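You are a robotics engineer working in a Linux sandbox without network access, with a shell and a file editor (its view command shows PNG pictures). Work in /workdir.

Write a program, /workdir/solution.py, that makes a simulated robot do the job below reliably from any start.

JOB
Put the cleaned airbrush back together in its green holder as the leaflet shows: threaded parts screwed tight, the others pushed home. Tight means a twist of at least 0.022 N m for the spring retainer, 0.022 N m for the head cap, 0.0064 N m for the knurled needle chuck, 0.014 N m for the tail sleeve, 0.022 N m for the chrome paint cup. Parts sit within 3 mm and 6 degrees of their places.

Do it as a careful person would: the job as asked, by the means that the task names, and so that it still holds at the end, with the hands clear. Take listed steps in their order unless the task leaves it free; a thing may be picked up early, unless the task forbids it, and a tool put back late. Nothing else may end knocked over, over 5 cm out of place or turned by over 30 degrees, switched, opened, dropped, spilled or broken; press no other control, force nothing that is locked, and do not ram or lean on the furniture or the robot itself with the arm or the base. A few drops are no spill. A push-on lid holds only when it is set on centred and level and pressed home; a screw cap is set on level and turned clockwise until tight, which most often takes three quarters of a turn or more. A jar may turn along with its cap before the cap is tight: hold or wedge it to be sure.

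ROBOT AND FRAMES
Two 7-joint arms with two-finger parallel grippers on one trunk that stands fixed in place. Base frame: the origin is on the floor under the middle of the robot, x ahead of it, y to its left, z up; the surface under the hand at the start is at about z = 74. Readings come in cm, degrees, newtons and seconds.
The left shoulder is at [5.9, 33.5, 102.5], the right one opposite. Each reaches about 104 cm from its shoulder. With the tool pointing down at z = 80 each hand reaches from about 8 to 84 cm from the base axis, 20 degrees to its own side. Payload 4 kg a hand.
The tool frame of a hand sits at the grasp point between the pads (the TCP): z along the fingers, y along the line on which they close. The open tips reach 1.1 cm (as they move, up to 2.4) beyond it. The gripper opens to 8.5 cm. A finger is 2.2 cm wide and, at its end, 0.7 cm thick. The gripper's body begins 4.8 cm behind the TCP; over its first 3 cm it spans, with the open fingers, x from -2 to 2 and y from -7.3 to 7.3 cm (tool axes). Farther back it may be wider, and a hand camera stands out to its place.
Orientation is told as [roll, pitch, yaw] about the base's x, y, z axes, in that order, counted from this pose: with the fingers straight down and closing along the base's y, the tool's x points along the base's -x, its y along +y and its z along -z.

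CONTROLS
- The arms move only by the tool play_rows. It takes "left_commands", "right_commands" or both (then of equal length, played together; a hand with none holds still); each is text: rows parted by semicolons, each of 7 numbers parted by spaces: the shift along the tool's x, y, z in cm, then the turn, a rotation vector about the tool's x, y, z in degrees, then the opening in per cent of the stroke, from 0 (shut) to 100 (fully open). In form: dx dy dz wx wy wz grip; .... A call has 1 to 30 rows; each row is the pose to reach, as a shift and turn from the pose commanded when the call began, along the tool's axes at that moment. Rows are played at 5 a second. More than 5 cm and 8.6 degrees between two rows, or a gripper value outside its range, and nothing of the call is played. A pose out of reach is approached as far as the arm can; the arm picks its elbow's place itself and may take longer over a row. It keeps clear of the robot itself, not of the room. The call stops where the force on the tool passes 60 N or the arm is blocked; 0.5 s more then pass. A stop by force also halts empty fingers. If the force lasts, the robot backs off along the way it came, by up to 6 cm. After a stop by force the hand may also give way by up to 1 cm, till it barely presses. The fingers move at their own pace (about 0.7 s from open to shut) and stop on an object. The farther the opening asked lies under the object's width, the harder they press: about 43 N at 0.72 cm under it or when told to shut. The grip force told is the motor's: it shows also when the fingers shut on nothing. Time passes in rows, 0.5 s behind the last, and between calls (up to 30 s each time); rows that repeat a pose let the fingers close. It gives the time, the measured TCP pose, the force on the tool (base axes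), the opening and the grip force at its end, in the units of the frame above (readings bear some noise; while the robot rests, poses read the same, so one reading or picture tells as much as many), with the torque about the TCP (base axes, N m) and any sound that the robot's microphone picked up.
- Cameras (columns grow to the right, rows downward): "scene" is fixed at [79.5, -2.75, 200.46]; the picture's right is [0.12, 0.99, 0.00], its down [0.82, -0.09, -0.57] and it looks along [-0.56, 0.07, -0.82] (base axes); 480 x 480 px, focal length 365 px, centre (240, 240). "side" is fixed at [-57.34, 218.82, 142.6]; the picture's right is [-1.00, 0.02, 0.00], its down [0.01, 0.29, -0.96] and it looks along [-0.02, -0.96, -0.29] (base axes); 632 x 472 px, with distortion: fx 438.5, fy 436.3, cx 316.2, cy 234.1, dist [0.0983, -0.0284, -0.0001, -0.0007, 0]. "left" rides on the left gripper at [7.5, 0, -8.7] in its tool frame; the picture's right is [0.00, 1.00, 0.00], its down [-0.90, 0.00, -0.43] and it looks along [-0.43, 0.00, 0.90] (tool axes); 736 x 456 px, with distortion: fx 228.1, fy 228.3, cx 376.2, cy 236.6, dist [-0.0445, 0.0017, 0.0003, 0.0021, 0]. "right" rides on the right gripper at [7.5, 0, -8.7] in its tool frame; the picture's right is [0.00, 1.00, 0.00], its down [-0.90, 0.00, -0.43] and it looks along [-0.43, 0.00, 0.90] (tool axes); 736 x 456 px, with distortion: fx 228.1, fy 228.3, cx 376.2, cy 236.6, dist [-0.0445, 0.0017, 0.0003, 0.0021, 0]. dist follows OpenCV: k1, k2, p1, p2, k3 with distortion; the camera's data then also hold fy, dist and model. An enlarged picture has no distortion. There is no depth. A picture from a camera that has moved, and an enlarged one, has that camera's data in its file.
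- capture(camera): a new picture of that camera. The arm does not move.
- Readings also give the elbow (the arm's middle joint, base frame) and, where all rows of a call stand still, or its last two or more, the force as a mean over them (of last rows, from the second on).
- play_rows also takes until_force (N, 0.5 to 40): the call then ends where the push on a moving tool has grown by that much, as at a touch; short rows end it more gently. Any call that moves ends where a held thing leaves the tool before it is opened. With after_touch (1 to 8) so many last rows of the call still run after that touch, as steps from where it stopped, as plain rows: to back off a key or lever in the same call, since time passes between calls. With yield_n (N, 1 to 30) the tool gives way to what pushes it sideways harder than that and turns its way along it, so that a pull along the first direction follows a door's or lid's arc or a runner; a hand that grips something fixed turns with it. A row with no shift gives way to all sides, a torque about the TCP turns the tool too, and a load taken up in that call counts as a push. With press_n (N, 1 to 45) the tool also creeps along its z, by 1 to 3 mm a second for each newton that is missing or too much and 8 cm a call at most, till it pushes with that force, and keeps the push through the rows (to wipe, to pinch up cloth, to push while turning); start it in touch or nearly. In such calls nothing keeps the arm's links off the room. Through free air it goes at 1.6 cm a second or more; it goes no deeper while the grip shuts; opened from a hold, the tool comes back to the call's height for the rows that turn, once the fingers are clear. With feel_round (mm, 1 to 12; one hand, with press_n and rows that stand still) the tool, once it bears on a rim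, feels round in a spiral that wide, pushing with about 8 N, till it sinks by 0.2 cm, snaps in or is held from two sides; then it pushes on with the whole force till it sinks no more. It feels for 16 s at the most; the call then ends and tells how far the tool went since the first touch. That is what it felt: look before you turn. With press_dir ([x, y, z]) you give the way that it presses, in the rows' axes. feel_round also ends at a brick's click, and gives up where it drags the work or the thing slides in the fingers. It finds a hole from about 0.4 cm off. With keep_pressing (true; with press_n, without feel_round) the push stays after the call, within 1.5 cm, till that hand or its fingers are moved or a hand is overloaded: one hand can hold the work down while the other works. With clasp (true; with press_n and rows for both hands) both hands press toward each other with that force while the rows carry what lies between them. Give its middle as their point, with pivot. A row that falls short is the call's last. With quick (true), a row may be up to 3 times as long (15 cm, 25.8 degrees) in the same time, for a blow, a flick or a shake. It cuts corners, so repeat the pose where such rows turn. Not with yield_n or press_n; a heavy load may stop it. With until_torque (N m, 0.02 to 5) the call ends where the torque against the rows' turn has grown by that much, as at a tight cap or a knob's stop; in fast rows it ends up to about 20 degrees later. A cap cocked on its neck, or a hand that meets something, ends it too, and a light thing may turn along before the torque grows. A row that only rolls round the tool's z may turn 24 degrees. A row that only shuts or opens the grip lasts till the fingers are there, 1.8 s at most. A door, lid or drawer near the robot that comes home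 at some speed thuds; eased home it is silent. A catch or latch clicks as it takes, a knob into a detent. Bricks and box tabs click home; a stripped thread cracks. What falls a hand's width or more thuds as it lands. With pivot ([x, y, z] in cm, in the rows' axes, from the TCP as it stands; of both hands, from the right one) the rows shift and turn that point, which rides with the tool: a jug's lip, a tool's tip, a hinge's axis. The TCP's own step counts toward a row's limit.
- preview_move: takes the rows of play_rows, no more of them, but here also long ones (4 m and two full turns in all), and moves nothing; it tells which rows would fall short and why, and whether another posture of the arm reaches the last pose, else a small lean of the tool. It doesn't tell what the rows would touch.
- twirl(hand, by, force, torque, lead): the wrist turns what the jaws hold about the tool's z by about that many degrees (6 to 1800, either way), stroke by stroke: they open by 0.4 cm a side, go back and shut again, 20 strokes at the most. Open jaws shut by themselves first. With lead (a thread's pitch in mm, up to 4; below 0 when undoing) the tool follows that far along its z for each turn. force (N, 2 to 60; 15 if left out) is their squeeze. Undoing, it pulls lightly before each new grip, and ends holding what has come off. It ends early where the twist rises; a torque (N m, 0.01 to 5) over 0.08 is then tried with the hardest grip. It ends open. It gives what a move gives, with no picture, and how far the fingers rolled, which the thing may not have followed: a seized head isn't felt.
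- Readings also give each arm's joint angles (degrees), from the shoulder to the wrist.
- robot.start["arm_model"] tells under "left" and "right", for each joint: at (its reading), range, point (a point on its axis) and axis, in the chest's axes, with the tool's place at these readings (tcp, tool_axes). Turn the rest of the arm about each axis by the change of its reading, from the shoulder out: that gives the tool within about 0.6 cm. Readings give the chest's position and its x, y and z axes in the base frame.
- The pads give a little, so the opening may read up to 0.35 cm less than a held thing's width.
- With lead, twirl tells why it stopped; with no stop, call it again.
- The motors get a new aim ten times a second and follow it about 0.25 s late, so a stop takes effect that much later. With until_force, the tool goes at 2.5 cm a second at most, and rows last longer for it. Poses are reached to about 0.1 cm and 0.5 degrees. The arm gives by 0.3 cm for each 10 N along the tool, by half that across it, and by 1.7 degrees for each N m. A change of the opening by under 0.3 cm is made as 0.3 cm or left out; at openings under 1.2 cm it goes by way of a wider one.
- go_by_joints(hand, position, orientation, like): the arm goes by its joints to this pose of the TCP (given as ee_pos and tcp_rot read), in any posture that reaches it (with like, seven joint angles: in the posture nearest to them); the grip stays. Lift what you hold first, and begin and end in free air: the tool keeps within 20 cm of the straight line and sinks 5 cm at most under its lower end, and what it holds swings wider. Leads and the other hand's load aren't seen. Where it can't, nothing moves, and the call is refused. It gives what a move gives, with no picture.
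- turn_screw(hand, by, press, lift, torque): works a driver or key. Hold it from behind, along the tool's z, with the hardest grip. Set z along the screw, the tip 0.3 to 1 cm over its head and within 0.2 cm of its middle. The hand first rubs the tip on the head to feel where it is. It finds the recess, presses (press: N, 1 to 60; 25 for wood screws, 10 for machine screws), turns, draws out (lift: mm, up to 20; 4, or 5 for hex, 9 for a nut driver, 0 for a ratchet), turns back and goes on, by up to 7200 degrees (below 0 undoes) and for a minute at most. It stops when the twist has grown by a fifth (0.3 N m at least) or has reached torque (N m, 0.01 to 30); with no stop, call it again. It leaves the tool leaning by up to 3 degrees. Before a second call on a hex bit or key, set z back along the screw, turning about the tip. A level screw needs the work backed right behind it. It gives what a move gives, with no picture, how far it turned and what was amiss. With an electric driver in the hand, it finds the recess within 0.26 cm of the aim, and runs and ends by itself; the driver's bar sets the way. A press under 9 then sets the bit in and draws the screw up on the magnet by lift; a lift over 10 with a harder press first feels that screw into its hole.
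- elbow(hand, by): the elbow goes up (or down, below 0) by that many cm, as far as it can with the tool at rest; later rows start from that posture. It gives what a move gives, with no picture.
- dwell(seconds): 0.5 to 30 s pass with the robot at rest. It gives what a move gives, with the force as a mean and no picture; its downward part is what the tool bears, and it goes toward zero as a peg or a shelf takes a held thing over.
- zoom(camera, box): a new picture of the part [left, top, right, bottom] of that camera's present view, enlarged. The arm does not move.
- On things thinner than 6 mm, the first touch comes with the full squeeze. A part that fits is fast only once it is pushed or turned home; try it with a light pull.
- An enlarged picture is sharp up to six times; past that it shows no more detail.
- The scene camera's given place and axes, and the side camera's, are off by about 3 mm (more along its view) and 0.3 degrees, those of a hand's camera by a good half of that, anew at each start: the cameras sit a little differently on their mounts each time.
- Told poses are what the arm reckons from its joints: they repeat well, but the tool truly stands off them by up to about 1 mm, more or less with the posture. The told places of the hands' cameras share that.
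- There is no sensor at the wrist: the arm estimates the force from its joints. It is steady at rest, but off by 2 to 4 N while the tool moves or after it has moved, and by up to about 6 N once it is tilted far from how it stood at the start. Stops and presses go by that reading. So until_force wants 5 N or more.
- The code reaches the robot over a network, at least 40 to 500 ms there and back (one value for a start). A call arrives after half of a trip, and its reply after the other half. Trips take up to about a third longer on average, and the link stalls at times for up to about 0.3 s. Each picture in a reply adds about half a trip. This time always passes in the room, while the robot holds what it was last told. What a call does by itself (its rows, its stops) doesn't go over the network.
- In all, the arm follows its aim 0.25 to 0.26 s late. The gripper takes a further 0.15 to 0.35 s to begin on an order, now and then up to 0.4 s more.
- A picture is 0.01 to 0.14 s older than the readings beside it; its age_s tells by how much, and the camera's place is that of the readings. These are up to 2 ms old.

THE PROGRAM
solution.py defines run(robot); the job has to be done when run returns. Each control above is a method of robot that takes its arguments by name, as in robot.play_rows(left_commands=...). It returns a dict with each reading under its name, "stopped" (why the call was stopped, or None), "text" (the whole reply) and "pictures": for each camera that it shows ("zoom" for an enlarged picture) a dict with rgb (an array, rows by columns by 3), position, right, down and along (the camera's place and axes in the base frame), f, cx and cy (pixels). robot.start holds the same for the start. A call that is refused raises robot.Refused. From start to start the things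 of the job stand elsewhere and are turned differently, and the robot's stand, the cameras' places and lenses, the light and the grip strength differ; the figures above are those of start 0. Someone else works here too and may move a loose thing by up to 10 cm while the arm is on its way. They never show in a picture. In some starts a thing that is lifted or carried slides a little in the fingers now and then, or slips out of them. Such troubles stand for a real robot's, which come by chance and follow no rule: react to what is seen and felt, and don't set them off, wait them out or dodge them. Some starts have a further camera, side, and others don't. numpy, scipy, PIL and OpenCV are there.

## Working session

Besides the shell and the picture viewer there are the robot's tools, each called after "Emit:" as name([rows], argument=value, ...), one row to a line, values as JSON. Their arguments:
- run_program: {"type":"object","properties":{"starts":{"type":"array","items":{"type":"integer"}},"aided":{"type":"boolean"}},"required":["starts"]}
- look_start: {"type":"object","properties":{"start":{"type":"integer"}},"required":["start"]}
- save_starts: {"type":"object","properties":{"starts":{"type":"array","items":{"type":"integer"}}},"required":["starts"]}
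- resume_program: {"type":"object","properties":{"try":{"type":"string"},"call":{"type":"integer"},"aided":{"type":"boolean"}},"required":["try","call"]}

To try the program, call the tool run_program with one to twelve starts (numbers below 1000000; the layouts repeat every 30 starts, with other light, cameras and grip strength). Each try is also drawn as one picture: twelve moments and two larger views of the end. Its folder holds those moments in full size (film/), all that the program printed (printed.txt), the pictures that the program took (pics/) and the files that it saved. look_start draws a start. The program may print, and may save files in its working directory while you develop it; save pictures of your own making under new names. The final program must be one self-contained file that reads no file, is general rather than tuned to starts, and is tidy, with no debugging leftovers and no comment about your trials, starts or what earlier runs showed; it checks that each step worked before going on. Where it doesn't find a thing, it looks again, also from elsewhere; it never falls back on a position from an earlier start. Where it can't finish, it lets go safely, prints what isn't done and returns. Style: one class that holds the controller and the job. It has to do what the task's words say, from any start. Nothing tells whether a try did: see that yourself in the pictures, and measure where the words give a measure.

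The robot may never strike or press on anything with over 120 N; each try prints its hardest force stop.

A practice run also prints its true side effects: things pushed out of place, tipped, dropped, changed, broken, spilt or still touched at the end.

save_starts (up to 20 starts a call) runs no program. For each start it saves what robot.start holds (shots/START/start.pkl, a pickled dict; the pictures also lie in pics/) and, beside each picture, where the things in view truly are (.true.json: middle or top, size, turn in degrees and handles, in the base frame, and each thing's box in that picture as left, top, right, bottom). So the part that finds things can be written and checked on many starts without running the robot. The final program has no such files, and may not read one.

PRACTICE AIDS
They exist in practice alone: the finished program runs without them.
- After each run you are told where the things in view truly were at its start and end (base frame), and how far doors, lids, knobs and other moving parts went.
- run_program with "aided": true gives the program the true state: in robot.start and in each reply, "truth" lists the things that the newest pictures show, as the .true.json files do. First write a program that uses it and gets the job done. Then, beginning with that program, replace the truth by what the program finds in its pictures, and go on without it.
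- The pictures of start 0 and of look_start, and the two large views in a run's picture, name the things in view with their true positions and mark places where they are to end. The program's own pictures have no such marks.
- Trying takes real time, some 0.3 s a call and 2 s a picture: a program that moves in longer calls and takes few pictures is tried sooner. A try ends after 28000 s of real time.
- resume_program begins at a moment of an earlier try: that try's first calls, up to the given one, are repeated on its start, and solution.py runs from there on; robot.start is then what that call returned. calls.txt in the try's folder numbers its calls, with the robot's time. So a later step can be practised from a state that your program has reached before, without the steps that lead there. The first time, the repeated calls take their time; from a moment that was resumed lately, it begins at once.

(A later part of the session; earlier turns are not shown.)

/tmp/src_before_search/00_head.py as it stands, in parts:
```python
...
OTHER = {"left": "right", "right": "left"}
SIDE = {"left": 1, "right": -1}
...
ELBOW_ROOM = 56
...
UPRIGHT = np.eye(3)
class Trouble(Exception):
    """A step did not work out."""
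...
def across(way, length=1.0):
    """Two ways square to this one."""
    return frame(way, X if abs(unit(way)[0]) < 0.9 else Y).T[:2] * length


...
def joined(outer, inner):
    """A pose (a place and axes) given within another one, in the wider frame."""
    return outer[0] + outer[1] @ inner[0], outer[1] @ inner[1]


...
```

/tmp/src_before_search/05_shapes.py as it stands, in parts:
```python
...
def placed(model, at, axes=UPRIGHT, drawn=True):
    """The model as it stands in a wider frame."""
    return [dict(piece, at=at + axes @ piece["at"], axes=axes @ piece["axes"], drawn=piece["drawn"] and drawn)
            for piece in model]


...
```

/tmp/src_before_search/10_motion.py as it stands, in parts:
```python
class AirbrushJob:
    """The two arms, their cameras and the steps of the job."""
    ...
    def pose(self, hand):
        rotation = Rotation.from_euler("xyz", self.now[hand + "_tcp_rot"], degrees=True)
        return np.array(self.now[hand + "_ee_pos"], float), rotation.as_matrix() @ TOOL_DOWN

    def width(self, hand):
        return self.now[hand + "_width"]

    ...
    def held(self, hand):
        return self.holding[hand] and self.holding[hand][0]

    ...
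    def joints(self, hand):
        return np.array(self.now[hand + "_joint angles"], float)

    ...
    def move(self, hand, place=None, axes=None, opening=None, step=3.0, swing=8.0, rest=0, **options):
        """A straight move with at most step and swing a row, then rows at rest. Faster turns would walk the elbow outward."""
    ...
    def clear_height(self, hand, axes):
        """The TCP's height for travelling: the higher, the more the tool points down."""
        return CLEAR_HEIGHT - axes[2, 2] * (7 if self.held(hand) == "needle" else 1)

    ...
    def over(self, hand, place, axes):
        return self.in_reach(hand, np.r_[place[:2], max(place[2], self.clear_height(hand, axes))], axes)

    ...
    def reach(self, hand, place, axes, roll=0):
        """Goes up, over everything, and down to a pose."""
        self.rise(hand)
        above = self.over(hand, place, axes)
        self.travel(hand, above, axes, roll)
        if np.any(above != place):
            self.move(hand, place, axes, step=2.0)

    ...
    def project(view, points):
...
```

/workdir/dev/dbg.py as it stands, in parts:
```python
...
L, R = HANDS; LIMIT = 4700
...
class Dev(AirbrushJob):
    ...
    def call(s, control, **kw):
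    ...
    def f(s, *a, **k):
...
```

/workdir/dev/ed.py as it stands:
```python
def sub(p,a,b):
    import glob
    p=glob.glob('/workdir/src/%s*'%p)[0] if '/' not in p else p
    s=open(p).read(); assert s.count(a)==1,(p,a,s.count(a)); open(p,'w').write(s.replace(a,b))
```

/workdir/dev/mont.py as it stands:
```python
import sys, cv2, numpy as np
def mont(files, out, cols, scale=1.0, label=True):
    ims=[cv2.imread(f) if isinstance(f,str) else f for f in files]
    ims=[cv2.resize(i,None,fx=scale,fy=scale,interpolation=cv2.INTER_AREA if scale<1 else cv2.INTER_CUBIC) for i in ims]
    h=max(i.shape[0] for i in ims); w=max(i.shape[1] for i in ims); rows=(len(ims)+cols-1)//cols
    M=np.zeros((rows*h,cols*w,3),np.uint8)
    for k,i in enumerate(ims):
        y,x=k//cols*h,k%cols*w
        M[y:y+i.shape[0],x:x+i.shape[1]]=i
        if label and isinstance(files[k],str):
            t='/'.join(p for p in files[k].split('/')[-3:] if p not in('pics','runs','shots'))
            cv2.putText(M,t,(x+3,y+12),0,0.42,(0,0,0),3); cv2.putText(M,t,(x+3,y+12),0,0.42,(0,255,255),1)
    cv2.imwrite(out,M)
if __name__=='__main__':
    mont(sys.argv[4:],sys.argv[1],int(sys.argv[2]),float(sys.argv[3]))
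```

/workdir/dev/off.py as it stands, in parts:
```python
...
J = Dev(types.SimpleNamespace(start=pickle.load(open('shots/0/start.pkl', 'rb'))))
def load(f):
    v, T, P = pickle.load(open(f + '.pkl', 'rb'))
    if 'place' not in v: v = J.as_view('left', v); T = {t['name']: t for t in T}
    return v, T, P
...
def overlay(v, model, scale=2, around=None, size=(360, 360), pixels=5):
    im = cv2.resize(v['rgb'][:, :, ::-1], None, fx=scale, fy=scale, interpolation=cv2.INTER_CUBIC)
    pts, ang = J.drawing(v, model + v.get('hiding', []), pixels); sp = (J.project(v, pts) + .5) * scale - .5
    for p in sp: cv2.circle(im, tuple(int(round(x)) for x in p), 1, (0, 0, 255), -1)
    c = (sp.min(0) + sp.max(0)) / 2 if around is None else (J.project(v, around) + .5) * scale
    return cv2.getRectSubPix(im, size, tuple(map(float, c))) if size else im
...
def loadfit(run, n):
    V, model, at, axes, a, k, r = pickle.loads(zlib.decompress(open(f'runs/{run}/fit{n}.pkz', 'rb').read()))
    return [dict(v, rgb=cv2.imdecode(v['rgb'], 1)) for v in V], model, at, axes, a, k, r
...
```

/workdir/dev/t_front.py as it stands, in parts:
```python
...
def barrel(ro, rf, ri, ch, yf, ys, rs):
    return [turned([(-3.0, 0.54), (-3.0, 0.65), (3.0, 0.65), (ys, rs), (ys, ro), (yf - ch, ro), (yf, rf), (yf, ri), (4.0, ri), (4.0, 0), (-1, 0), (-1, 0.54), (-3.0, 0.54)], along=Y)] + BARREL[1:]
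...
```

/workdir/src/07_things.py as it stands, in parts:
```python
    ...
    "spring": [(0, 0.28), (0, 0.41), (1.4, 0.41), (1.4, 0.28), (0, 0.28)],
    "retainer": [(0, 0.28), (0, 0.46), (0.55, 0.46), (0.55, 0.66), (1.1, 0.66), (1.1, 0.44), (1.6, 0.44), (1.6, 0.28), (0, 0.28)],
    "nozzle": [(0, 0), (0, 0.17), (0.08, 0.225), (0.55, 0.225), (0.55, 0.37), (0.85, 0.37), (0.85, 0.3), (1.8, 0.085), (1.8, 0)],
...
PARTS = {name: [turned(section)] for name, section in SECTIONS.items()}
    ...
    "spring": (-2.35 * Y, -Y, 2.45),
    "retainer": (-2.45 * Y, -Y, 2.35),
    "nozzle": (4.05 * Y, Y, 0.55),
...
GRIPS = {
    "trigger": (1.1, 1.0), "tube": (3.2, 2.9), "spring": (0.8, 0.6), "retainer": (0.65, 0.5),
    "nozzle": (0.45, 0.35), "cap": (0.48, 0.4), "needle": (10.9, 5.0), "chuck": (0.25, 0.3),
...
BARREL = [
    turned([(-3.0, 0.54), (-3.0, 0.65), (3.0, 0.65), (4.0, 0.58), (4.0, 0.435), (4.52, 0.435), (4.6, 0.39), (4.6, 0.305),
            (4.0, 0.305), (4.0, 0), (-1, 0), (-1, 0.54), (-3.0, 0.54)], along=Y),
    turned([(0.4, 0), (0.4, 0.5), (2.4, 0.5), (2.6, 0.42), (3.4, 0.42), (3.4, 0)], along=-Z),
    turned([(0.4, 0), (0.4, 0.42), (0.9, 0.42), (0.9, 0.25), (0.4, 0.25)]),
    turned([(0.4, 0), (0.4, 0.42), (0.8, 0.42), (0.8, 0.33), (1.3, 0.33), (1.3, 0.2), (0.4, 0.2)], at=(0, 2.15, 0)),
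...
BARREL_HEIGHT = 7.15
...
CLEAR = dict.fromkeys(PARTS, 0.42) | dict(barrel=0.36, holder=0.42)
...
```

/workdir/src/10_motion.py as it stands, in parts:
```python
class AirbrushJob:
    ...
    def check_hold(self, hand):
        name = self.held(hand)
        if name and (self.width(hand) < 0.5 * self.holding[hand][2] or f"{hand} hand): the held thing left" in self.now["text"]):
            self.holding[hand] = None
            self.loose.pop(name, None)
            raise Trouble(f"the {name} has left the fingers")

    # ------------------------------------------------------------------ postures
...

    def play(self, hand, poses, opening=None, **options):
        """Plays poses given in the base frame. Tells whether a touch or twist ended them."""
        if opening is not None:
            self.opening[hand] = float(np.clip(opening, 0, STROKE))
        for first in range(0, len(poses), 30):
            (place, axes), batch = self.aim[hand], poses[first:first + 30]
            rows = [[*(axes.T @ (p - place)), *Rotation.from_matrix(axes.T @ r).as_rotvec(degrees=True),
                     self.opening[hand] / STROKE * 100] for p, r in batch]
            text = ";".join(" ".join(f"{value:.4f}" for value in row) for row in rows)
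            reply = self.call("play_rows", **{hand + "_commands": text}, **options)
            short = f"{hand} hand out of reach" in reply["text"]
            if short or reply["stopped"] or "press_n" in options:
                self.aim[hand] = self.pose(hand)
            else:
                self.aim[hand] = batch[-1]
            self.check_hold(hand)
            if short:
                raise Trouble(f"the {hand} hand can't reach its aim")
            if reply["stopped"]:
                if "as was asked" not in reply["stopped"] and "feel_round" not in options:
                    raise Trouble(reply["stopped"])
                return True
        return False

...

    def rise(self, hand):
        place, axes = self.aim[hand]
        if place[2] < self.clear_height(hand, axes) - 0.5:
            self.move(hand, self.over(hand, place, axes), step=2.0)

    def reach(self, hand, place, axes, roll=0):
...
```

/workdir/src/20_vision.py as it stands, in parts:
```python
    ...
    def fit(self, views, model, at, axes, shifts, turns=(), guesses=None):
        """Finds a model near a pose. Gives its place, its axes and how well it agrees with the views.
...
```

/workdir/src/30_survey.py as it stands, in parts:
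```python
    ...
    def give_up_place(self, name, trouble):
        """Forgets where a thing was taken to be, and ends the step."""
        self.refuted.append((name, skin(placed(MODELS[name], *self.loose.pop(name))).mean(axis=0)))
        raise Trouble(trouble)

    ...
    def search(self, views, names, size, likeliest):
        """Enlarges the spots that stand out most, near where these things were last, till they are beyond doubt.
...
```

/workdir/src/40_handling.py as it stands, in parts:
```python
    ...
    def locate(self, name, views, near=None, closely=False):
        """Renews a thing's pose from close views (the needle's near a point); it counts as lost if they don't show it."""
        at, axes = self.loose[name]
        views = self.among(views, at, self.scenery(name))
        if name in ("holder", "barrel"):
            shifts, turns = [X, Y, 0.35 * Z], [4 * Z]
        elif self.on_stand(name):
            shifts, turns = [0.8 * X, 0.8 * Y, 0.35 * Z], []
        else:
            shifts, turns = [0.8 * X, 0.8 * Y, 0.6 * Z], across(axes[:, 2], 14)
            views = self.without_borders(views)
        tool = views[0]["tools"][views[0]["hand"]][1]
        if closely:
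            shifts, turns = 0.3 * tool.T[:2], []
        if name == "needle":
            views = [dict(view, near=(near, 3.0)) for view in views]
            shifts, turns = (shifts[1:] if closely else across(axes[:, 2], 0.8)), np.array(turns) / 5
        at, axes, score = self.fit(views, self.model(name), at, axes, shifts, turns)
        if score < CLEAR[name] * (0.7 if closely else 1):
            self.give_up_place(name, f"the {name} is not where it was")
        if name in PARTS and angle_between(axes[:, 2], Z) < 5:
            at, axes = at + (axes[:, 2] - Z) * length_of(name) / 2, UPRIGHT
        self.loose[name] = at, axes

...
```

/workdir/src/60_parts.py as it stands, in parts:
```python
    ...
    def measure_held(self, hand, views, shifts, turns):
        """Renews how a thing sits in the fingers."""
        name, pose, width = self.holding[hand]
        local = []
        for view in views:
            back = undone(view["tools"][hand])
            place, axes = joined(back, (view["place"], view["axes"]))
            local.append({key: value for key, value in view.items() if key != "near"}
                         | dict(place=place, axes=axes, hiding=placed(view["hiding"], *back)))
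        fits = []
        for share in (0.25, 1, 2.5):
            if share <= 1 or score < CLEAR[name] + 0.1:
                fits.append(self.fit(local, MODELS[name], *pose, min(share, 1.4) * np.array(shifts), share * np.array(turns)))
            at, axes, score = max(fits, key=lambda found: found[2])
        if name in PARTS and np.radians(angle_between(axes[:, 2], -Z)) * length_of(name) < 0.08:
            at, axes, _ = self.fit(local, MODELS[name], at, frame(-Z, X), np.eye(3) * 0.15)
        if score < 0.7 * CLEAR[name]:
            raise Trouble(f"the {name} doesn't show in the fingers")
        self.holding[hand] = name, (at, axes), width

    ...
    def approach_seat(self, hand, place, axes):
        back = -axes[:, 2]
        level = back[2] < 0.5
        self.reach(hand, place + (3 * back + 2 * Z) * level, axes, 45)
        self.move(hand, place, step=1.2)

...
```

```bash
cd /workdir; for s in 0 2 3 4 6 8 9 11 14 15 17 19; do awk -v s=$s '/fit_part tube/{on=1} /fit_part spring/{on=0} on&&/squeeze right tube/{getline; print s, $0} on&&/in hand/{print "      ", $0} on&&/TROUBLE/{print "     ", $0; getline; getline; print "     ", $0} on&&/-> push/&&!p{print "      ",$0; p=1}' runs/057_start$s/log.txt | sed 's/  */ /g' | cut -c1-110 | head -4; done; grep -n "measure_short" runs/057_start17/log.txt | grep fit | tail -2 | cut -c1-120
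```

```text
0 #290 -> r [39.5, -18.05, 80.6] F [2.3 1.5 1.6] w 0.44 40 [0.1, -0.1, 0.2] [ 62. 40. 56. 122. 130. -45. 26.]
 #317 -> in hand [-0.97 -0.09 5.64] [ 0.25 0. -0.97] [29.55 -4.35 81.53] t76.7 h273.1 true [29.6, -4.4, 81.4] 
 #336 TROUBLE the tube hung askew in the fingers ['line_up']
 #336 r [43.37, -6.32, 84.38] F [0.5 1.3 0.9] w 1.61 0 [0.1, -0.1, -0.2] [ 68. 42. 51. 102. 141. -56. -0.]
2 #192 -> r [44.19, -15.21, 80.51] F [-1.1 -1.1 1.1] w 0.48 48 [-0.1, 0.2, 15.0] [ 58. 44. 51. 111. 134. -49. 
 #220 -> in hand [-0.93 0.01 5.53] [ 0.27 -0. -0.96] [34.25 -1.81 81.81] t75.9 h273.2 true [34.3, -1.9, 81.8] 
 #238 TROUBLE the tube hung askew in the fingers ['line_up']
 #238 r [48.16, -3.63, 84.24] F [-1.8 -1.8 0.2] w 1.61 0 [0.1, 0.0, -0.1] [ 62. 46. 47. 90. 142. -60. -4.]
3 #247 -> r [39.45, -3.0, 80.62] F [-0.8 1. -0.2] w 0.49 43 [0.2, 0.2, 30.0] [ 66. 41. 38. 105. 145. -46. 20.]
 #275 -> in hand [ 2.16 -0.15 5.79] [-0.54 0. -0.84] [30.02 10.92 83.02] t119.8 h250.7 true [30.3, 10.9, 83.1]
 #282 -> push 5.3 short 2.62 [29.71 8.41 83.49] dF [-1.9 -5.1 0.1] w 0.43
 #283 TROUBLE the tube has left the fingers ['slide_in', 'move', 'play', 'check_hold']
4 #248 -> r [39.55, -18.0, 80.44] F [-0.2 1. -0. ] w 0.44 41 [0.0, 0.1, 0.2] [ 62. 40. 55. 121. 131. -45. 26.]
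 #278 -> in hand [-1.01 0.11 5.56] [ 0.26 0. -0.97] [29.84 -4.65 81.77] t76.3 h272.8 true [29.8, -4.8, 81.9] y
 #296 TROUBLE the tube hung askew in the fingers ['line_up']
 #296 r [43.57, -6.46, 84.33] F [ 0.6 1.2 -1.4] w 1.59 0 [-0.1, -0.2, -0.2] [ 67. 42. 51. 102. 141. -55. -1.]
6 #247 -> r [47.23, -5.97, 80.41] F [-0.5 -1.4 2.1] w 0.47 37 [0.0, 0.0, 30.3] [ 61. 48. 46. 96. 138. -54. 32.
 #280 -> in hand [ 1.05 -0.04 5.91] [-0.26 0. -0.96] [37.66 7.64 82.77] t103.8 h260.3 true [37.6, 7.5, 82.6] y
 #292 -> push -0.4 short 0.23 [37.52 7.98 82.84] dF [-0.3 0.4 -2. ] w 0.44
8 #239 -> r [39.48, -13.01, 80.67] F [ 0.3 -1.2 -0.1] w 0.48 33 [-0.1, -0.2, 14.8] [ 64. 39. 48. 117. 136. -43
 #271 -> in hand [-0.82 -0.07 5.63] [ 0.21 -0. -0.98] [29.41 0.54 81.78] t78.8 h271.8 true [29.5, 0.6, 81.7] y
 #289 TROUBLE the tube hung askew in the fingers ['line_up']
 #289 r [43.41, -1.34, 84.74] F [ 1.9 -0.7 0.3] w 1.6 0 [0.2, -0.1, -0.3] [ 70. 44. 49. 95. 142. -58. -8.]
9 #216 -> r [49.3, -13.02, 80.44] F [2.2 0.4 0.2] w 0.48 36 [0.1, 0.0, 30.3] [ 53. 47. 47. 100. 138. -52. 42.]
 #249 -> in hand [0.6 0.01 5.9 ] [-0.14 0. -0.99] [39.86 0.72 82.27] t97.5 h262.8 true [39.9, 0.6, 82.2] y-169
 #256 -> push -0.9 short 0.20 [39.52 1.05 82.47] dF [ 0.6 0.8 -2.7] w 0.44
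11 #214 -> r [47.67, -14.7, 80.59] F [ 0.2 -1.8 0.5] w 0.48 37 [0.0, -0.2, 14.9] [ 54. 45. 48. 105. 136. -51. 
 #246 -> in hand [ 0.59 -0.01 5.76] [-0.14 -0. -0.99] [38.39 -1.02 82.34] t97.0 h261.8 true [38.4, -1.0, 82.3]
 #259 -> push 1.6 short 0.15 [38.33 -0.32 82.37] dF [-0.3 -1.6 0.2] w 0.43
14 #220 -> r [38.79, -12.12, 80.53] F [-0.1 -0.4 1.4] w 0.48 39 [0.0, 0.0, 15.1] [ 66. 39. 49. 117. 136. -43. 
 #248 -> in hand [-0.54 0.02 5.68] [ 0.15 0. -0.99] [28.63 1.05 81.92] t82.2 h271.3 true [28.6, 1.0, 81.9] y17
 #261 -> push 1.8 short 0.30 [28.72 1.86 82.35] dF [ 0.7 -1.8 -1. ] w 0.44
15 #226 -> r [44.52, -7.94, 80.47] F [-3.5 -1. -0.1] w 0.48 44 [-0.2, -0.2, 14.7] [ 64. 46. 49. 104. 136. -51.
 #254 TROUBLE the seat of the tube doesn't show ['sight']
 #254 r [34.9, 1.96, 81.95] F [0.4 2.2 0.3] w 0.48 43 [-90.0, 65.2, 176.8] [ -2. 81. -12. 126. 82. -81. 3.]
 #287 TROUBLE the seat of the tube doesn't show ['sight']
17 #189 -> r [49.4, -8.0, 80.67] F [-0.6 -1. -1.2] w 0.49 34 [-0.1, -0.1, 29.9] [ 57. 48. 45. 95. 140. -54. 33
 #217 -> in hand [0.24 0.02 5.99] [-0.06 -0. -1. ] [39.8 5.94 82.14] t93.1 h264.3 true [39.8, 5.9, 82.1] y-178
 #227 -> push 2.0 short 0.25 [39.61 6.05 82.31] dF [-0.1 -2. -2.1] w 0.43
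19 #233 -> r [43.62, -9.95, 80.65] F [-0. 1. 1.7] w 0.47 47 [0.0, 0.0, 15.0] [ 64. 45. 50. 107. 136. -50. 24.]
 #261 -> in hand [ 1. -0.07 5.89] [-0.24 0. -0.97] [33.98 3.6 82.52] t102.4 h261.7 true [34.0, 3.5, 82.4] y177
 #269 -> push 0.2 short 0.22 [33.78 3.94 82.63] dF [-1.4 -0.1 -0.4] w 0.44
723:    #997 fit102 measure_short s0.35 by [-0.05 -0.28 -0.  ] [0. 0. 0.] 0.1s
783:    #1089 fit112 measure_short s0.70 by [-0.    0.04  0.  ] [0. 0. 0.] 0.1s
```

```bash
cd /workdir; cp -r src /tmp/src_057; cat > /tmp/ed1.py <<'E'
exec(open('dev/ed.py').read())
sub('07_', '''"retainer": [(0, 0.28), (0, 0.46), (0.55, 0.46), (0.55, 0.66), (1.1, 0.66), (1.1, 0.44), (1.6, 0.44), (1.6, 0.28), (0, 0.28)],''',
 '''"retainer": [(0, 0.28), (0, 0.41), (0.64, 0.41), (0.64, 0.61), (1.25, 0.61), (1.25, 0.39), (1.66, 0.39), (1.66, 0.28), (0, 0.28)],''')
sub('07_', '"retainer": (-2.45 * Y, -Y, 2.35)', '"retainer": (-2.38 * Y, -Y, 2.42)')
sub('07_', '"retainer": (0.65, 0.5)', '"retainer": (0.72, 0.58)')
sub('60_', 'at, axes, score = max(fits, key=lambda found: found[2])', 'at, axes, score = max(fits, key=lambda found: found[2] - 0.12 * np.linalg.norm(found[0] - pose[0]))')
sub('60_', '''        back = -axes[:, 2]
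        level = back[2] < 0.5
        self.reach(hand, place + (3 * back + 2 * Z) * level, axes, 45)
''', '''        level = axes[2, 2] > -0.5
        self.reach(hand, self.drawn_back(hand, place + (2 * Z - 2 * axes[:, 2]) * level, axes), axes, 45)
''')
sub('10_', '''    def rise(self, hand):
        place, axes = self.aim[hand]
        if place[2] < self.clear_height(hand, axes) - 0.5:
            self.move(hand, self.over(hand, place, axes), step=2.0)
''', '''    def drawn_back(self, hand, place, axes):
        """This place, drawn back till a level hand and its load clear the camera of the hand that steadies the barrel."""
        if self.steadying != OTHER[hand] or axes[2, 2] < -0.5:
            return place
        ahead = max(2.5, self.holding[hand][1][0][2] if self.held(hand) else 0)
        return place - axes[:, 2] * max(0, 11.5 + ahead - (self.pose(self.steadying)[0] - place) @ axes[:, 2])

    def rise(self, hand):
        place, axes = self.aim[hand]
        if place[2] < self.clear_height(hand, axes) - 0.5:
            clear = self.drawn_back(hand, place, axes)
            if clear is not place:
                self.move(hand, clear, step=1.5)
            self.move(hand, self.over(hand, clear, axes), step=2.0)
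''')
sub('10_', '''        for first in range(0, len(poses), 30):
''', '''        for first in range(0, len(poses), 30):
            self.tuck_elbow(hand)
''')
sub('10_', '''    def play(self, hand, poses''', '''    def tuck_elbow(self, hand):
        """Raises the elbow of an empty hand where it has walked out too far."""
        if self.board and not self.held(hand) and self.steadying != hand and self.joints(hand)[5] > -72:
            if SIDE[hand] * (self.now[hand + "_elbow"][1] - self.board[0][1]) > ELBOW_ROOM - 1:
                self.call("elbow", hand=hand, by=10)

    def play(self, hand, poses''')
sub('10_', '''        name = self.held(hand)
        if name and (self.width''', '''        name = self.held(hand)
        if name == "holder" and self.barrel and 1.0 < self.width(hand) < 1.5:
            self.holding[hand] = "barrel", joined(self.holding[hand][1], (BARREL_HEIGHT * Z, UPRIGHT)), self.width(hand)
            self.barrel = None
            raise Trouble("the holder has left the fingers, which caught the barrel")
        if name and (self.width''')
sub('40_', '''        if score < CLEAR[name] * (0.7 if closely else 1):
            self.give_up_place(name, f"the {name} is not where it was")
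''', '''        if score < CLEAR[name] * (0.7 if closely else 1):
            if closely:
                return
            self.give_up_place(name, f"the {name} is not where it was")
''')
sub('40_', '''"""Renews a thing's pose from close views (the needle's near a point); it counts as lost if they don't show it."""''',
 '''"""Renews a thing's pose from close views (the needle's near a point). It counts as lost if they don't show it.

        A last look, from so closely that other things may hide it, only trims the pose.
        """''')
E
python3 /tmp/ed1.py; cat dev/ed.py; cat dev/e3.py | head -30
cat > /tmp/n1.py <<'E'
exec(open('/workdir/dev/off.py').read())
import re
for s in (0,6,8,9,11,14,17,19):
    cur=None
    for l in open(f'runs/057_start{s}/log.txt'):
        m=re.search(r'measure_short left (\w+)',l)
        if m: cur=m[1]
        m=re.search(r'fit(\d+) measure_short',l)
        if m and cur=='nozzle':
            cur=None
            V, model, at, axes, a, k, r = loadfit(f'057_start{s}', m[1]); v=V[0]
            line=[AirbrushJob.fit(J,V,model,at+d*axes[:,2],axes,[0.05*axes[:,2],a[0][1]])[2] for d in np.arange(-0.6,0.7,0.1)]
            px=J.project(v,at+np.outer(np.arange(0.6,2.2,0.2),axes[:,2])); rgb=cv2.blur(v['rgb'],(25,9)).astype(float)
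            col=[rgb[int(np.clip(y,0,rgb.shape[0]-1)),int(np.clip(x,0,rgb.shape[1]-1))] for x,y in px]
            print(s,m[1],'%.2f'%r[2],np.round(line,2),np.round([(c[0]-c[2])/c.sum() for c in col],2),px[[0,-1]].round().tolist(),v['rgb'].shape)
E
python3 /tmp/n1.py
```

```text
def sub(p,a,b):
    import glob
    p=glob.glob('/workdir/src/%s*'%p)[0] if '/' not in p else p
    s=open(p).read(); assert s.count(a)==1,(p,a,s.count(a)); open(p,'w').write(s.replace(a,b))
FRONT = ['nozzle', 'cap', 'cup', 'lid']; NEEDLE = ['nozzle', 'tube', 'needle', 'chuck']; TAIL = ['retainer', 'tail']
ATTEMPTS = 2; LIMIT = 3100
PLANS = {43.33: (['nozzle', 'cup', 'lid'], 'step'), 46.8: (['nozzle', 'cup', 'lid'], 'feel'), 45.37: (['nozzle', 'cup', 'lid'], 'spin'), 52.03: (['nozzle', 'cup', 'lid'], 'yield'),
 45.32: (['nozzle', 'cap'], 'step'), 37.63: (['nozzle', 'cap'], 'feel'), 52.21: (NEEDLE, 'spin'),
 48.04: (NEEDLE, 'feel'), 47.8: (NEEDLE, 'step'), 53.15: (TAIL, ''), 44.22: (TAIL, ''), 44.6: (NEEDLE, 'step')}
def work_exp(s, hand, name, free):
    if name != 'nozzle' or getattr(s, 'mapped', 0): return work0(s, hand, name, free)
    s.mapped = 1; out = s.seat_pose(name)[1][:, 2]; side = np.cross(out, Z); count = [0]
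    def tell(tag):
        d = s.held_pose(hand)[0] - s.seat_pose(name)[0]; f = s.force(hand) - free
        s.p('EXP', MODE, tag, 'at %.3f %.3f short %.2f F %.1f lat %.1f %.1f w %.2f' % (d @ side, d[2], d @ out, f @ out, f @ side, f[2], s.width(hand)), s.pose(OTHER[hand])[0], s.snapped, s.true('nozzle'))
        P = s.seat_pose(name, 0.6)[0]; s.shot(OTHER[hand], P, 6, 'w%d' % count[0]); s.shot(hand, P, 6, 'o%d' % count[0]); count[0] += 1
    tell('before'); a, ax = s.aim[hand]; now = s.held_short(hand, name)
    if MODE == 'feel':
        s.move(hand, rest=3, press_n=12, feel_round=2); tell('felt')
    elif MODE == 'spin':
        rolls = [8, 16, 24, 30, 24, 16, 8, 0, -8, -16, -24, -30, -24, -16, -8, 0] * 2
        s.play(hand, [(a - out * (now - 0.25) * (k + 1) / 32, ax @ turn(Z, r)) for k, r in enumerate(rolls)]); s.move(hand, rest=3); tell('spun')
    elif MODE == 'yield':
        s.move(hand, rest=14, press_n=7, yield_n=2); s.move(hand, rest=3); tell('yielded')
    for limit in (3, 6, 10, 14, 18, 22):
        if s.snapped: break
        if (s.force(hand) - free) @ out < limit: s.creep(hand, name, -0.1 - 0.02 * limit, limit, free); tell(limit)
    s.short[name] = s.held_short(hand, name)
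work0 = Dev.work_in; Dev.work_in = work_exp
def run(robot):
    global MODE, ATTEMPTS
    j = Dev(robot); j.restore()
    plan, MODE = PLANS[round(robot.start['left_ee_pos'][0], 2)]
    try:
0 110 0.64 [0.43 0.6  0.6  0.6  0.6  0.18 0.18 0.16 0.16 0.17 0.07 0.02 0.01] [ 0.18  0.2   0.22  0.23  0.19 -0.03 -0.03 -0.06] [[376.0, 250.0], [376.0, 119.0]] (454, 736, 3)
6 87 0.49 [0.25 0.22 0.21 0.28 0.28 0.48 0.48 0.48 0.48 0.04 0.07 0.02 0.03] [ 0.19  0.19  0.2   0.22  0.24  0.25  0.17 -0.15] [[362.0, 261.0], [362.0, 124.0]] (454, 736, 3)
8 99 0.65 [ 0.47  0.5   0.64  0.64  0.64  0.19  0.19  0.19  0.14  0.03  0.02 -0.01  0.05] [ 0.18  0.2   0.22  0.22  0.18 -0.02 -0.02 -0.15] [[365.0, 261.0], [364.0, 129.0]] (454, 736, 3)
9 86 0.30 [0.29 0.29 0.29 0.25 0.24 0.32 0.32 0.32 0.32 0.13 0.13 0.05 0.05] [ 0.26  0.26  0.23  0.24  0.24  0.19  0.15 -0.13] [[365.0, 255.0], [365.0, 118.0]] (454, 736, 3)
11 85 0.62 [ 0.47  0.53  0.61  0.61  0.61  0.17  0.17  0.16  0.14  0.05  0.02 -0.01 -0.07] [ 0.19  0.21  0.23  0.24  0.21 -0.01 -0.   -0.13] [[361.0, 249.0], [361.0, 116.0]] (454, 736, 3)
14 94 0.15 [ 0.17  0.14  0.14  0.11  0.12  0.12  0.12 -0.01 -0.01 -0.02 -0.02 -0.05 -0.06] [-0.04 -0.04 -0.04 -0.03 -0.03 -0.03 -0.07 -0.17] [[382.0, 248.0], [382.0, 115.0]] (454, 736, 3)
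17 90 0.15 [0.21 0.21 0.15 0.12 0.13 0.16 0.16 0.15 0.15 0.15 0.06 0.06 0.01] [ 0.44  0.57  0.07 -0.03 -0.03 -0.03 -0.06 -0.17] [[371.0, 266.0], [371.0, 135.0]] (454, 736, 3)
19 87 0.58 [ 0.46  0.56  0.56  0.56  0.2   0.2   0.2   0.19  0.16  0.    0.01  0.01 -0.06] [ 0.19  0.21  0.23  0.23  0.19 -0.01 -0.01 -0.14] [[366.0, 270.0], [365.0, 135.0]] (454, 736, 3)
```

```bash
cd /workdir; sed -i 's/^            line=.*/            t=time.time(); q=AirbrushJob.fit(J,V,model,at,axes,a[0],[6*unit(v["place"]-at)]); print(s,"%.2f -> %.2f"%(r[2],q[2]),(r[0]-at).round(2),(q[0]-at).round(2),round(angle_between(q[1][:,2],axes[:,2]),1),round(time.time()-t,1)); continue/' /tmp/n1.py; python3 /tmp/n1.py; ls runs | tail -30 | tr '\n' ' '; grep -h "EXP" runs/05[0-6]_start{0,3,4,10,12,7}/log.txt | sed 's/^ *//' | cut -c1-95 | head -40
```

```text
0 0.64 -> 0.61 [-0.03 -0.37  0.  ] [-0.02 -0.37  0.  ] 0.6 0.1
6 0.49 -> 0.49 [0.01 0.05 0.  ] [0.02 0.05 0.  ] 0.4 0.1
8 0.65 -> 0.64 [-0.05 -0.38 -0.  ] [-0.04 -0.38 -0.  ] 0.6 0.1
9 0.30 -> 0.56 [-0.19 -0.45 -0.  ] [ 0.04  0.07 -0.  ] 4.4 0.1
11 0.62 -> 0.61 [-0.01 -0.34  0.  ] [-0.01 -0.34  0.  ] 0.1 0.1
14 0.15 -> 0.18 [-0.04 -0.46  0.  ] [-0.14 -0.44 -0.  ] 7.3 0.1
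17 0.15 -> 0.23 [ 0.05 -0.48  0.  ] [-0.09 -0.03 -0.  ] 7.4 0.1
19 0.58 -> 0.61 [-0.03 -0.39 -0.  ] [ 0.01 -0.39 -0.  ] 2.0 0.1
055_start18 055_start2 055_start3 055_start4 055_start5 055_start7 056_start0 056_start1 056_start10 056_start12 056_start13 056_start16 056_start18 056_start2 056_start3 056_start4 056_start5 056_start7 057_start0 057_start11 057_start14 057_start15 057_start17 057_start19 057_start2 057_start3 057_start4 057_start6 057_start8 057_start9 #232 EXP step before at 0.059 -0.009 short 0.88 F 0.0 lat 0.0 0.0 w 0.71 [30.33  3.06 83.99] Fa
#237 EXP step 3 at 0.023 -0.017 short 0.66 F 5.1 lat 1.0 -0.4 w 0.71 [30.33  2.97 83.97] False 
#241 EXP step 6 at 0.024 -0.019 short 0.64 F 7.8 lat 0.6 0.1 w 0.71 [30.32  2.95 83.97] False t
#244 EXP step 10 at 0.017 0.001 short 0.60 F 10.1 lat 0.3 0.6 w 0.71 [30.32  2.91 83.98] False 
#248 EXP step 14 at 0.002 0.054 short 0.50 F 15.9 lat -1.0 3.8 w 0.71 [30.3   2.84 84.  ] False
#252 EXP step 18 at 0.043 0.049 short 0.42 F 18.5 lat -2.7 3.6 w 0.71 [30.29  2.82 84.  ] False
#261 EXP step 22 at 0.076 -0.157 short -0.50 F 19.7 lat -1.3 0.1 w 0.69 [30.33  2.56 84.03] Fal
#216 EXP feel before at -0.019 0.002 short 0.87 F 0.0 lat 0.0 0.0 w 0.72 [30.18 18.01 83.9 ] Fa
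#219 EXP feel felt at -0.020 0.060 short -0.05 F 8.3 lat 0.1 -0.5 w 0.67 [30.15 17.74 83.97] Fa
#222 EXP feel 10 at -0.028 0.066 short -0.08 F 12.0 lat 1.0 -1.0 w 0.67 [30.13 17.71 83.97] Fal
#225 EXP feel 14 at -0.041 0.067 short -0.10 F 14.6 lat 0.7 -0.0 w 0.67 [30.12 17.69 83.96] Fal
#229 EXP feel 18 at -0.037 0.067 short -0.16 F 18.9 lat -0.3 1.0 w 0.67 [30.11 17.65 83.97] Fal
#234 EXP feel 22 at -0.027 0.067 short -0.38 F 22.7 lat -1.0 0.4 w 0.67 [30.1  17.49 83.95] Fal
#219 EXP yield before at 0.041 -0.010 short 0.86 F 0.0 lat 0.0 0.0 w 0.70 [30.21  7.97 83.89] F
#223 EXP yield yielded at 0.017 0.044 short 0.48 F 10.7 lat 0.6 0.7 w 0.70 [30.16  7.73 83.9 ] 
#226 EXP yield 14 at 0.028 0.042 short 0.46 F 14.4 lat -0.5 2.7 w 0.70 [30.17  7.71 83.9 ] Fals
#230 EXP yield 18 at -0.002 0.043 short 0.36 F 18.3 lat -0.9 3.3 w 0.70 [30.16  7.62 83.9 ] Fal
#239 EXP yield 22 at 0.041 -0.198 short -0.53 F 19.7 lat -1.7 -0.7 w 0.67 [30.18  7.36 83.88] F
#207 EXP feel before at 0.050 -0.038 short 0.85 F 0.0 lat 0.0 0.0 w 0.71 [30.72 -1.86 83.87] Fa
#210 EXP feel felt at 0.046 -0.011 short 0.56 F 8.7 lat -2.2 0.9 w 0.71 [30.73 -2.   83.89] Fal
#213 EXP feel 10 at 0.061 0.006 short 0.55 F 11.6 lat -4.0 -0.5 w 0.71 [30.74 -2.01 83.9 ] Fals
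#217 EXP feel 14 at 0.085 0.016 short 0.49 F 16.1 lat -4.8 0.2 w 0.71 [30.76 -2.05 83.9 ] False
#220 EXP feel 18 at 0.109 0.029 short 0.44 F 18.3 lat -5.1 0.7 w 0.71 [30.77 -2.1  83.91] False
#225 EXP feel 22 at 0.153 -0.011 short 0.24 F 22.2 lat -3.4 1.6 w 0.71 [30.78 -2.21 83.91] Fals
```

```bash
cd /workdir; grep -l "EXP" runs/05[0-6]_start*/log.txt | tr '\n' ' '; python3 - <<'E'
import cv2,glob,re,numpy as np,sys
sys.path.insert(0,'dev'); from mont import mont
ims=[]
for d in ('056_start0','056_start3','056_start4','056_start10','056_start12','056_start7'):
    try: L=[l for l in open(f'runs/{d}/log.txt') if 'EXP' in l]
    except: continue
    for k in (1,2):
        for c in 'wo':
            im=cv2.imread(f'runs/{d}/{c}{k}.png')
            if im is None: continue
            h,w=im.shape[:2]; im=cv2.resize(im[h//2-75:h//2+75,w//2-90:w//2+90] if c=='w' else im[h//2-75:h//2+75,w//2-90:w//2+90],None,fx=2,fy=2,interpolation=cv2.INTER_CUBIC)
            cv2.putText(im,d[4:]+' '+re.search(r'at (.*) lat',L[k])[1],(2,14),0,.45,(0,255,255)); ims.append(im)
mont(ims[:16],'v/a.png',4)
E
```

```text
runs/056_start0/log.txt runs/056_start1/log.txt runs/056_start10/log.txt runs/056_start13/log.txt runs/056_start18/log.txt runs/056_start3/log.txt runs/056_start7/log.txt [ WARN:0@0.046] global loadsave.cpp:275 findDecoder imread_('runs/056_start4/w1.png'): can't open/read file: check file path/integrity
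[ WARN:0@0.046] global loadsave.cpp:275 findDecoder imread_('runs/056_start4/o1.png'): can't open/read file: check file path/integrity
[ WARN:0@0.046] global loadsave.cpp:275 findDecoder imread_('runs/056_start4/w2.png'): can't open/read file: check file path/integrity
[ WARN:0@0.046] global loadsave.cpp:275 findDecoder imread_('runs/056_start4/o2.png'): can't open/read file: check file path/integrity
[ WARN:0@0.064] global loadsave.cpp:275 findDecoder imread_('runs/056_start12/w1.png'): can't open/read file: check file path/integrity
[ WARN:0@0.064] global loadsave.cpp:275 findDecoder imread_('runs/056_start12/o1.png'): can't open/read file: check file path/integrity
[ WARN:0@0.064] global loadsave.cpp:275 findDecoder imread_('runs/056_start12/w2.png'): can't open/read file: check file path/integrity
[ WARN:0@0.065] global loadsave.cpp:275 findDecoder imread_('runs/056_start12/o2.png'): can't open/read file: check file path/integrity
```

View /workdir/v/a.png

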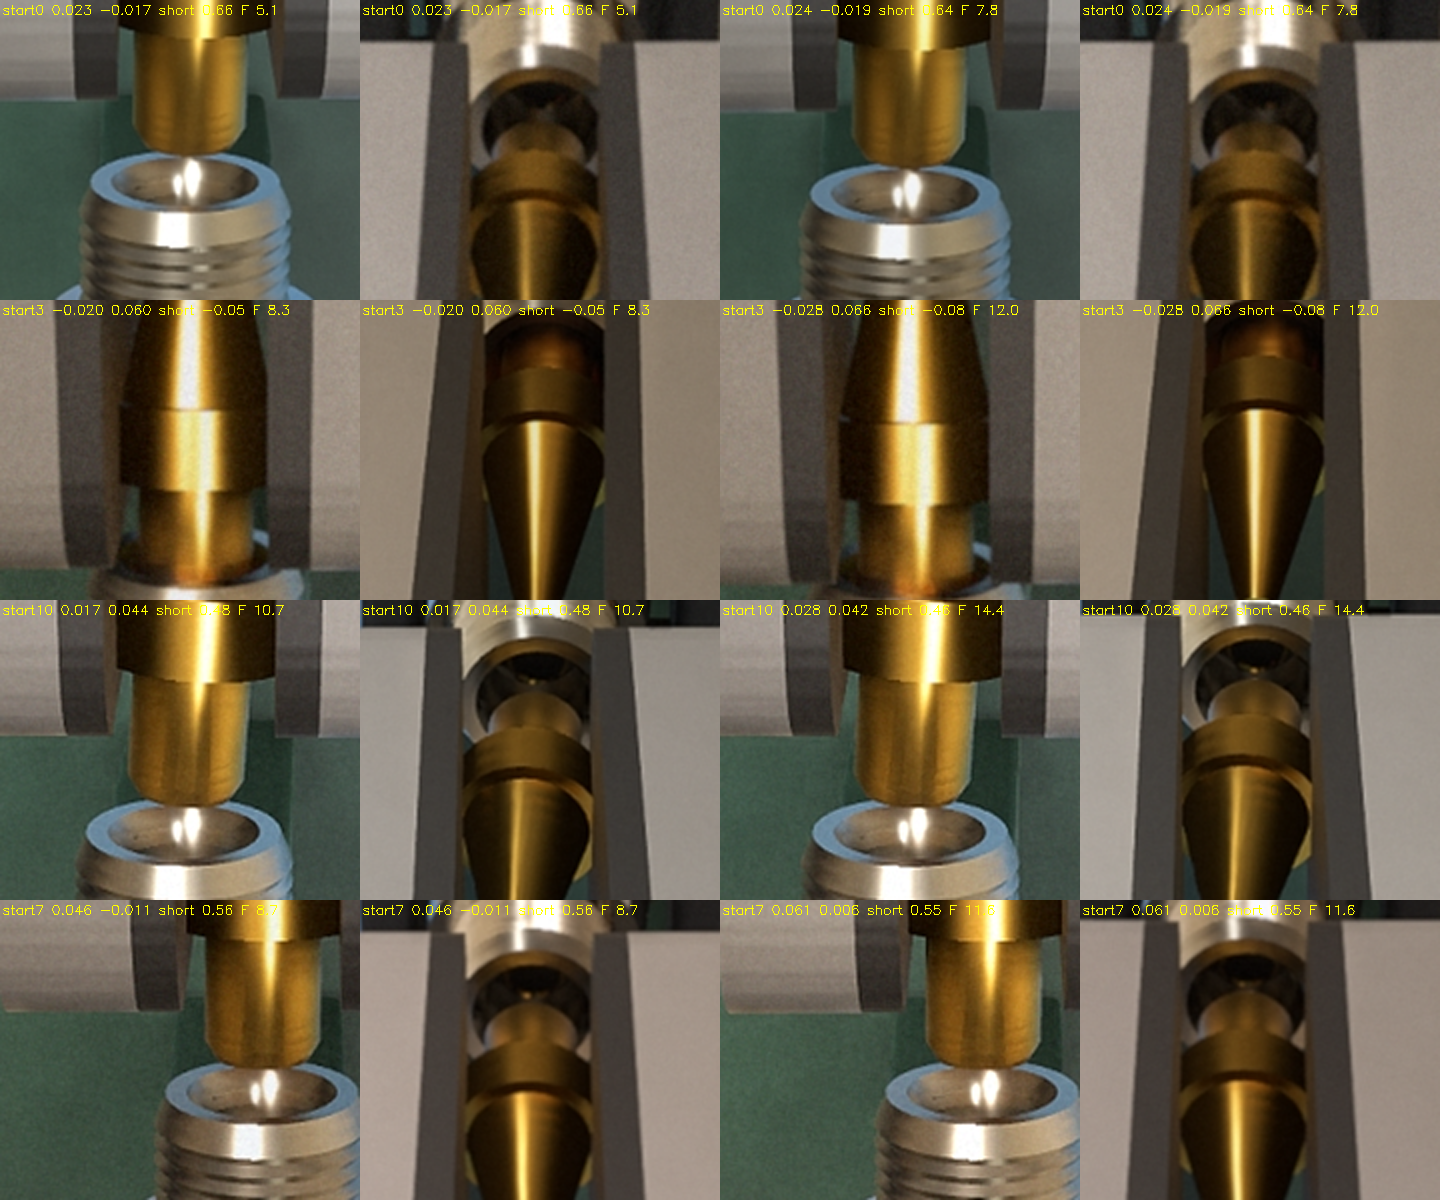

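```bash
cd /workdir; cat > /tmp/n2.py <<'E'
exec(open('/workdir/dev/off.py').read())
import re
ims=[]
for s in (0,1,3,7,10,13,18):
    d=f'runs/056_start{s}'; L=[l for l in open(d+'/log.txt')]
    E=[l for l in L if 'EXP' in l]; n=int(E[0].split()[0][1:])
    st=max((f for f in glob.glob(d+'/state_*.pkl') if int(f.split('_')[-1][:-4])<=n),key=lambda f:int(f.split('_')[-1][:-4]))
    S=pickle.load(open(st,'rb')); b_at,b_ax=S['barrel']; held=S['holding']['left'][1]; p0=S['aim']['right'][0]
    for k in range(min(3,len(E))):
        rows=[];rhs=[];sc=[]
        for c in 'wo':
            v,T,P=load(f'{d}/{c}{k}'); v['edges']={}
            if k==0 and c=='w': r0=P['right'][0]
            b=b_at+P['right'][0]-r0; mouth=b+b_ax[:,1]*4.6; n_at,n_ax=joined(P['left'],held)
            ways=across(mouth-v['place'])
            vb=dict(v,near=(mouth,0.9),hiding=v['hiding']+placed(PARTS['nozzle'],n_at,n_ax,False))
            fb=AirbrushJob.fit(J,[vb],placed(BARREL[:1],-4.6*Y),mouth,b_ax,ways*0.35)
            vn=dict(v,hiding=v['hiding'])
            fn=AirbrushJob.fit(J,[vn],PARTS['nozzle'],n_at,n_ax,ways*0.35)
            for w in ways: rows.append(w@b_ax); rhs.append(w@(fn[0]-fb[0]))
            sc+=[fb[2],fn[2]]
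            if k==1 and s in (0,7,10,1): ims+=[overlay(dict(vb,hiding=vb['hiding']),placed(BARREL[:1],fb[0]-4.6*b_ax[:,1],b_ax),2,mouth,(330,330))]
        x,res=np.linalg.lstsq(np.array(rows),np.array(rhs),rcond=None)[:2]
        print(s,re.search(r'EXP (.*) lat',E[k])[1],'| seen x %.3f z %.3f short %.2f'%(x[0],x[2],x[1]+.55),'res %.3f'%np.sqrt(res[0]),np.round(sc,2))
mont(ims,'v/a.png',4)
E
python3 /tmp/n2.py
```

```text
0 step before at 0.059 -0.009 short 0.88 F 0.0 | seen x 0.052 z -0.011 short 0.86 res 0.004 [0.72 0.65 0.57 0.64]
0 step 3 at 0.023 -0.017 short 0.66 F 5.1 | seen x 0.040 z -0.022 short 0.72 res 0.002 [0.7  0.53 0.57 0.59]
0 step 6 at 0.024 -0.019 short 0.64 F 7.8 | seen x 0.037 z -0.022 short 0.72 res 0.004 [0.7  0.53 0.57 0.58]
1 feel before at -0.012 0.003 short 0.93 F 0.0 | seen x 0.015 z -0.026 short 0.78 res 0.001 [0.56 0.46 0.6  0.73]
1 feel felt at -0.218 0.116 short 0.11 F 7.0 | seen x -0.000 z 0.053 short 0.50 res 0.014 [0.51 0.28 0.59 0.41]
1 feel 10 at -0.236 0.118 short 0.03 F 13.3 | seen x -0.068 z 0.657 short 0.69 res 0.074 [0.55 0.32 0.55 0.3 ]
3 feel before at -0.019 0.002 short 0.87 F 0.0 | seen x -0.002 z -0.015 short 0.85 res 0.002 [0.71 0.65 0.6  0.67]
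3 feel felt at -0.020 0.060 short -0.05 F 8.3 | seen x 0.045 z -0.148 short -0.04 res 0.058 [0.63 0.28 0.41 0.33]
3 feel 10 at -0.028 0.066 short -0.08 F 12.0 | seen x 0.041 z 0.015 short 0.01 res 0.065 [0.67 0.29 0.63 0.32]
7 feel before at 0.050 -0.038 short 0.85 F 0.0 | seen x 0.064 z -0.044 short 0.84 res 0.001 [0.68 0.53 0.63 0.68]
7 feel felt at 0.046 -0.011 short 0.56 F 8.7 | seen x 0.020 z -0.077 short 0.73 res 0.009 [0.61 0.46 0.56 0.48]
7 feel 10 at 0.061 0.006 short 0.55 F 11.6 | seen x 0.021 z -0.069 short 0.74 res 0.010 [0.61 0.39 0.57 0.5 ]
10 yield before at 0.041 -0.010 short 0.86 F 0.0 | seen x 0.053 z -0.028 short 0.82 res 0.009 [0.75 0.66 0.6  0.69]
10 yield yielded at 0.017 0.044 short 0.48 F 10.7 | seen x 0.072 z -0.062 short 0.72 res 0.004 [0.68 0.32 0.58 0.54]
10 yield 14 at 0.028 0.042 short 0.46 F 14.4 | seen x 0.075 z -0.058 short 0.72 res 0.007 [0.67 0.33 0.67 0.55]
13 step before at 0.040 0.019 short 0.90 F 0.0 | seen x 0.056 z -0.050 short 0.89 res 0.006 [0.66 0.66 0.65 0.68]
13 step 3 at 0.023 0.049 short 0.60 F 3.0 | seen x 0.006 z 0.005 short 0.69 res 0.007 [0.6  0.59 0.73 0.7 ]
13 step 6 at -0.013 0.068 short 0.46 F 6.7 | seen x 0.005 z 0.001 short 0.57 res 0.006 [0.59 0.58 0.69 0.7 ]
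18 spin before at 0.020 -0.017 short 0.89 F 0.0 | seen x 0.039 z -0.012 short 0.86 res 0.000 [0.74 0.6  0.6  0.7 ]
18 spin spun at 0.023 -0.018 short 0.46 F 7.5 | seen x 0.021 z -0.066 short 0.65 res 0.002 [0.7  0.5  0.59 0.47]
18 spin 10 at 0.014 -0.017 short 0.44 F 10.1 | seen x 0.022 z -0.065 short 0.65 res 0.002 [0.71 0.52 0.61 0.48]
```

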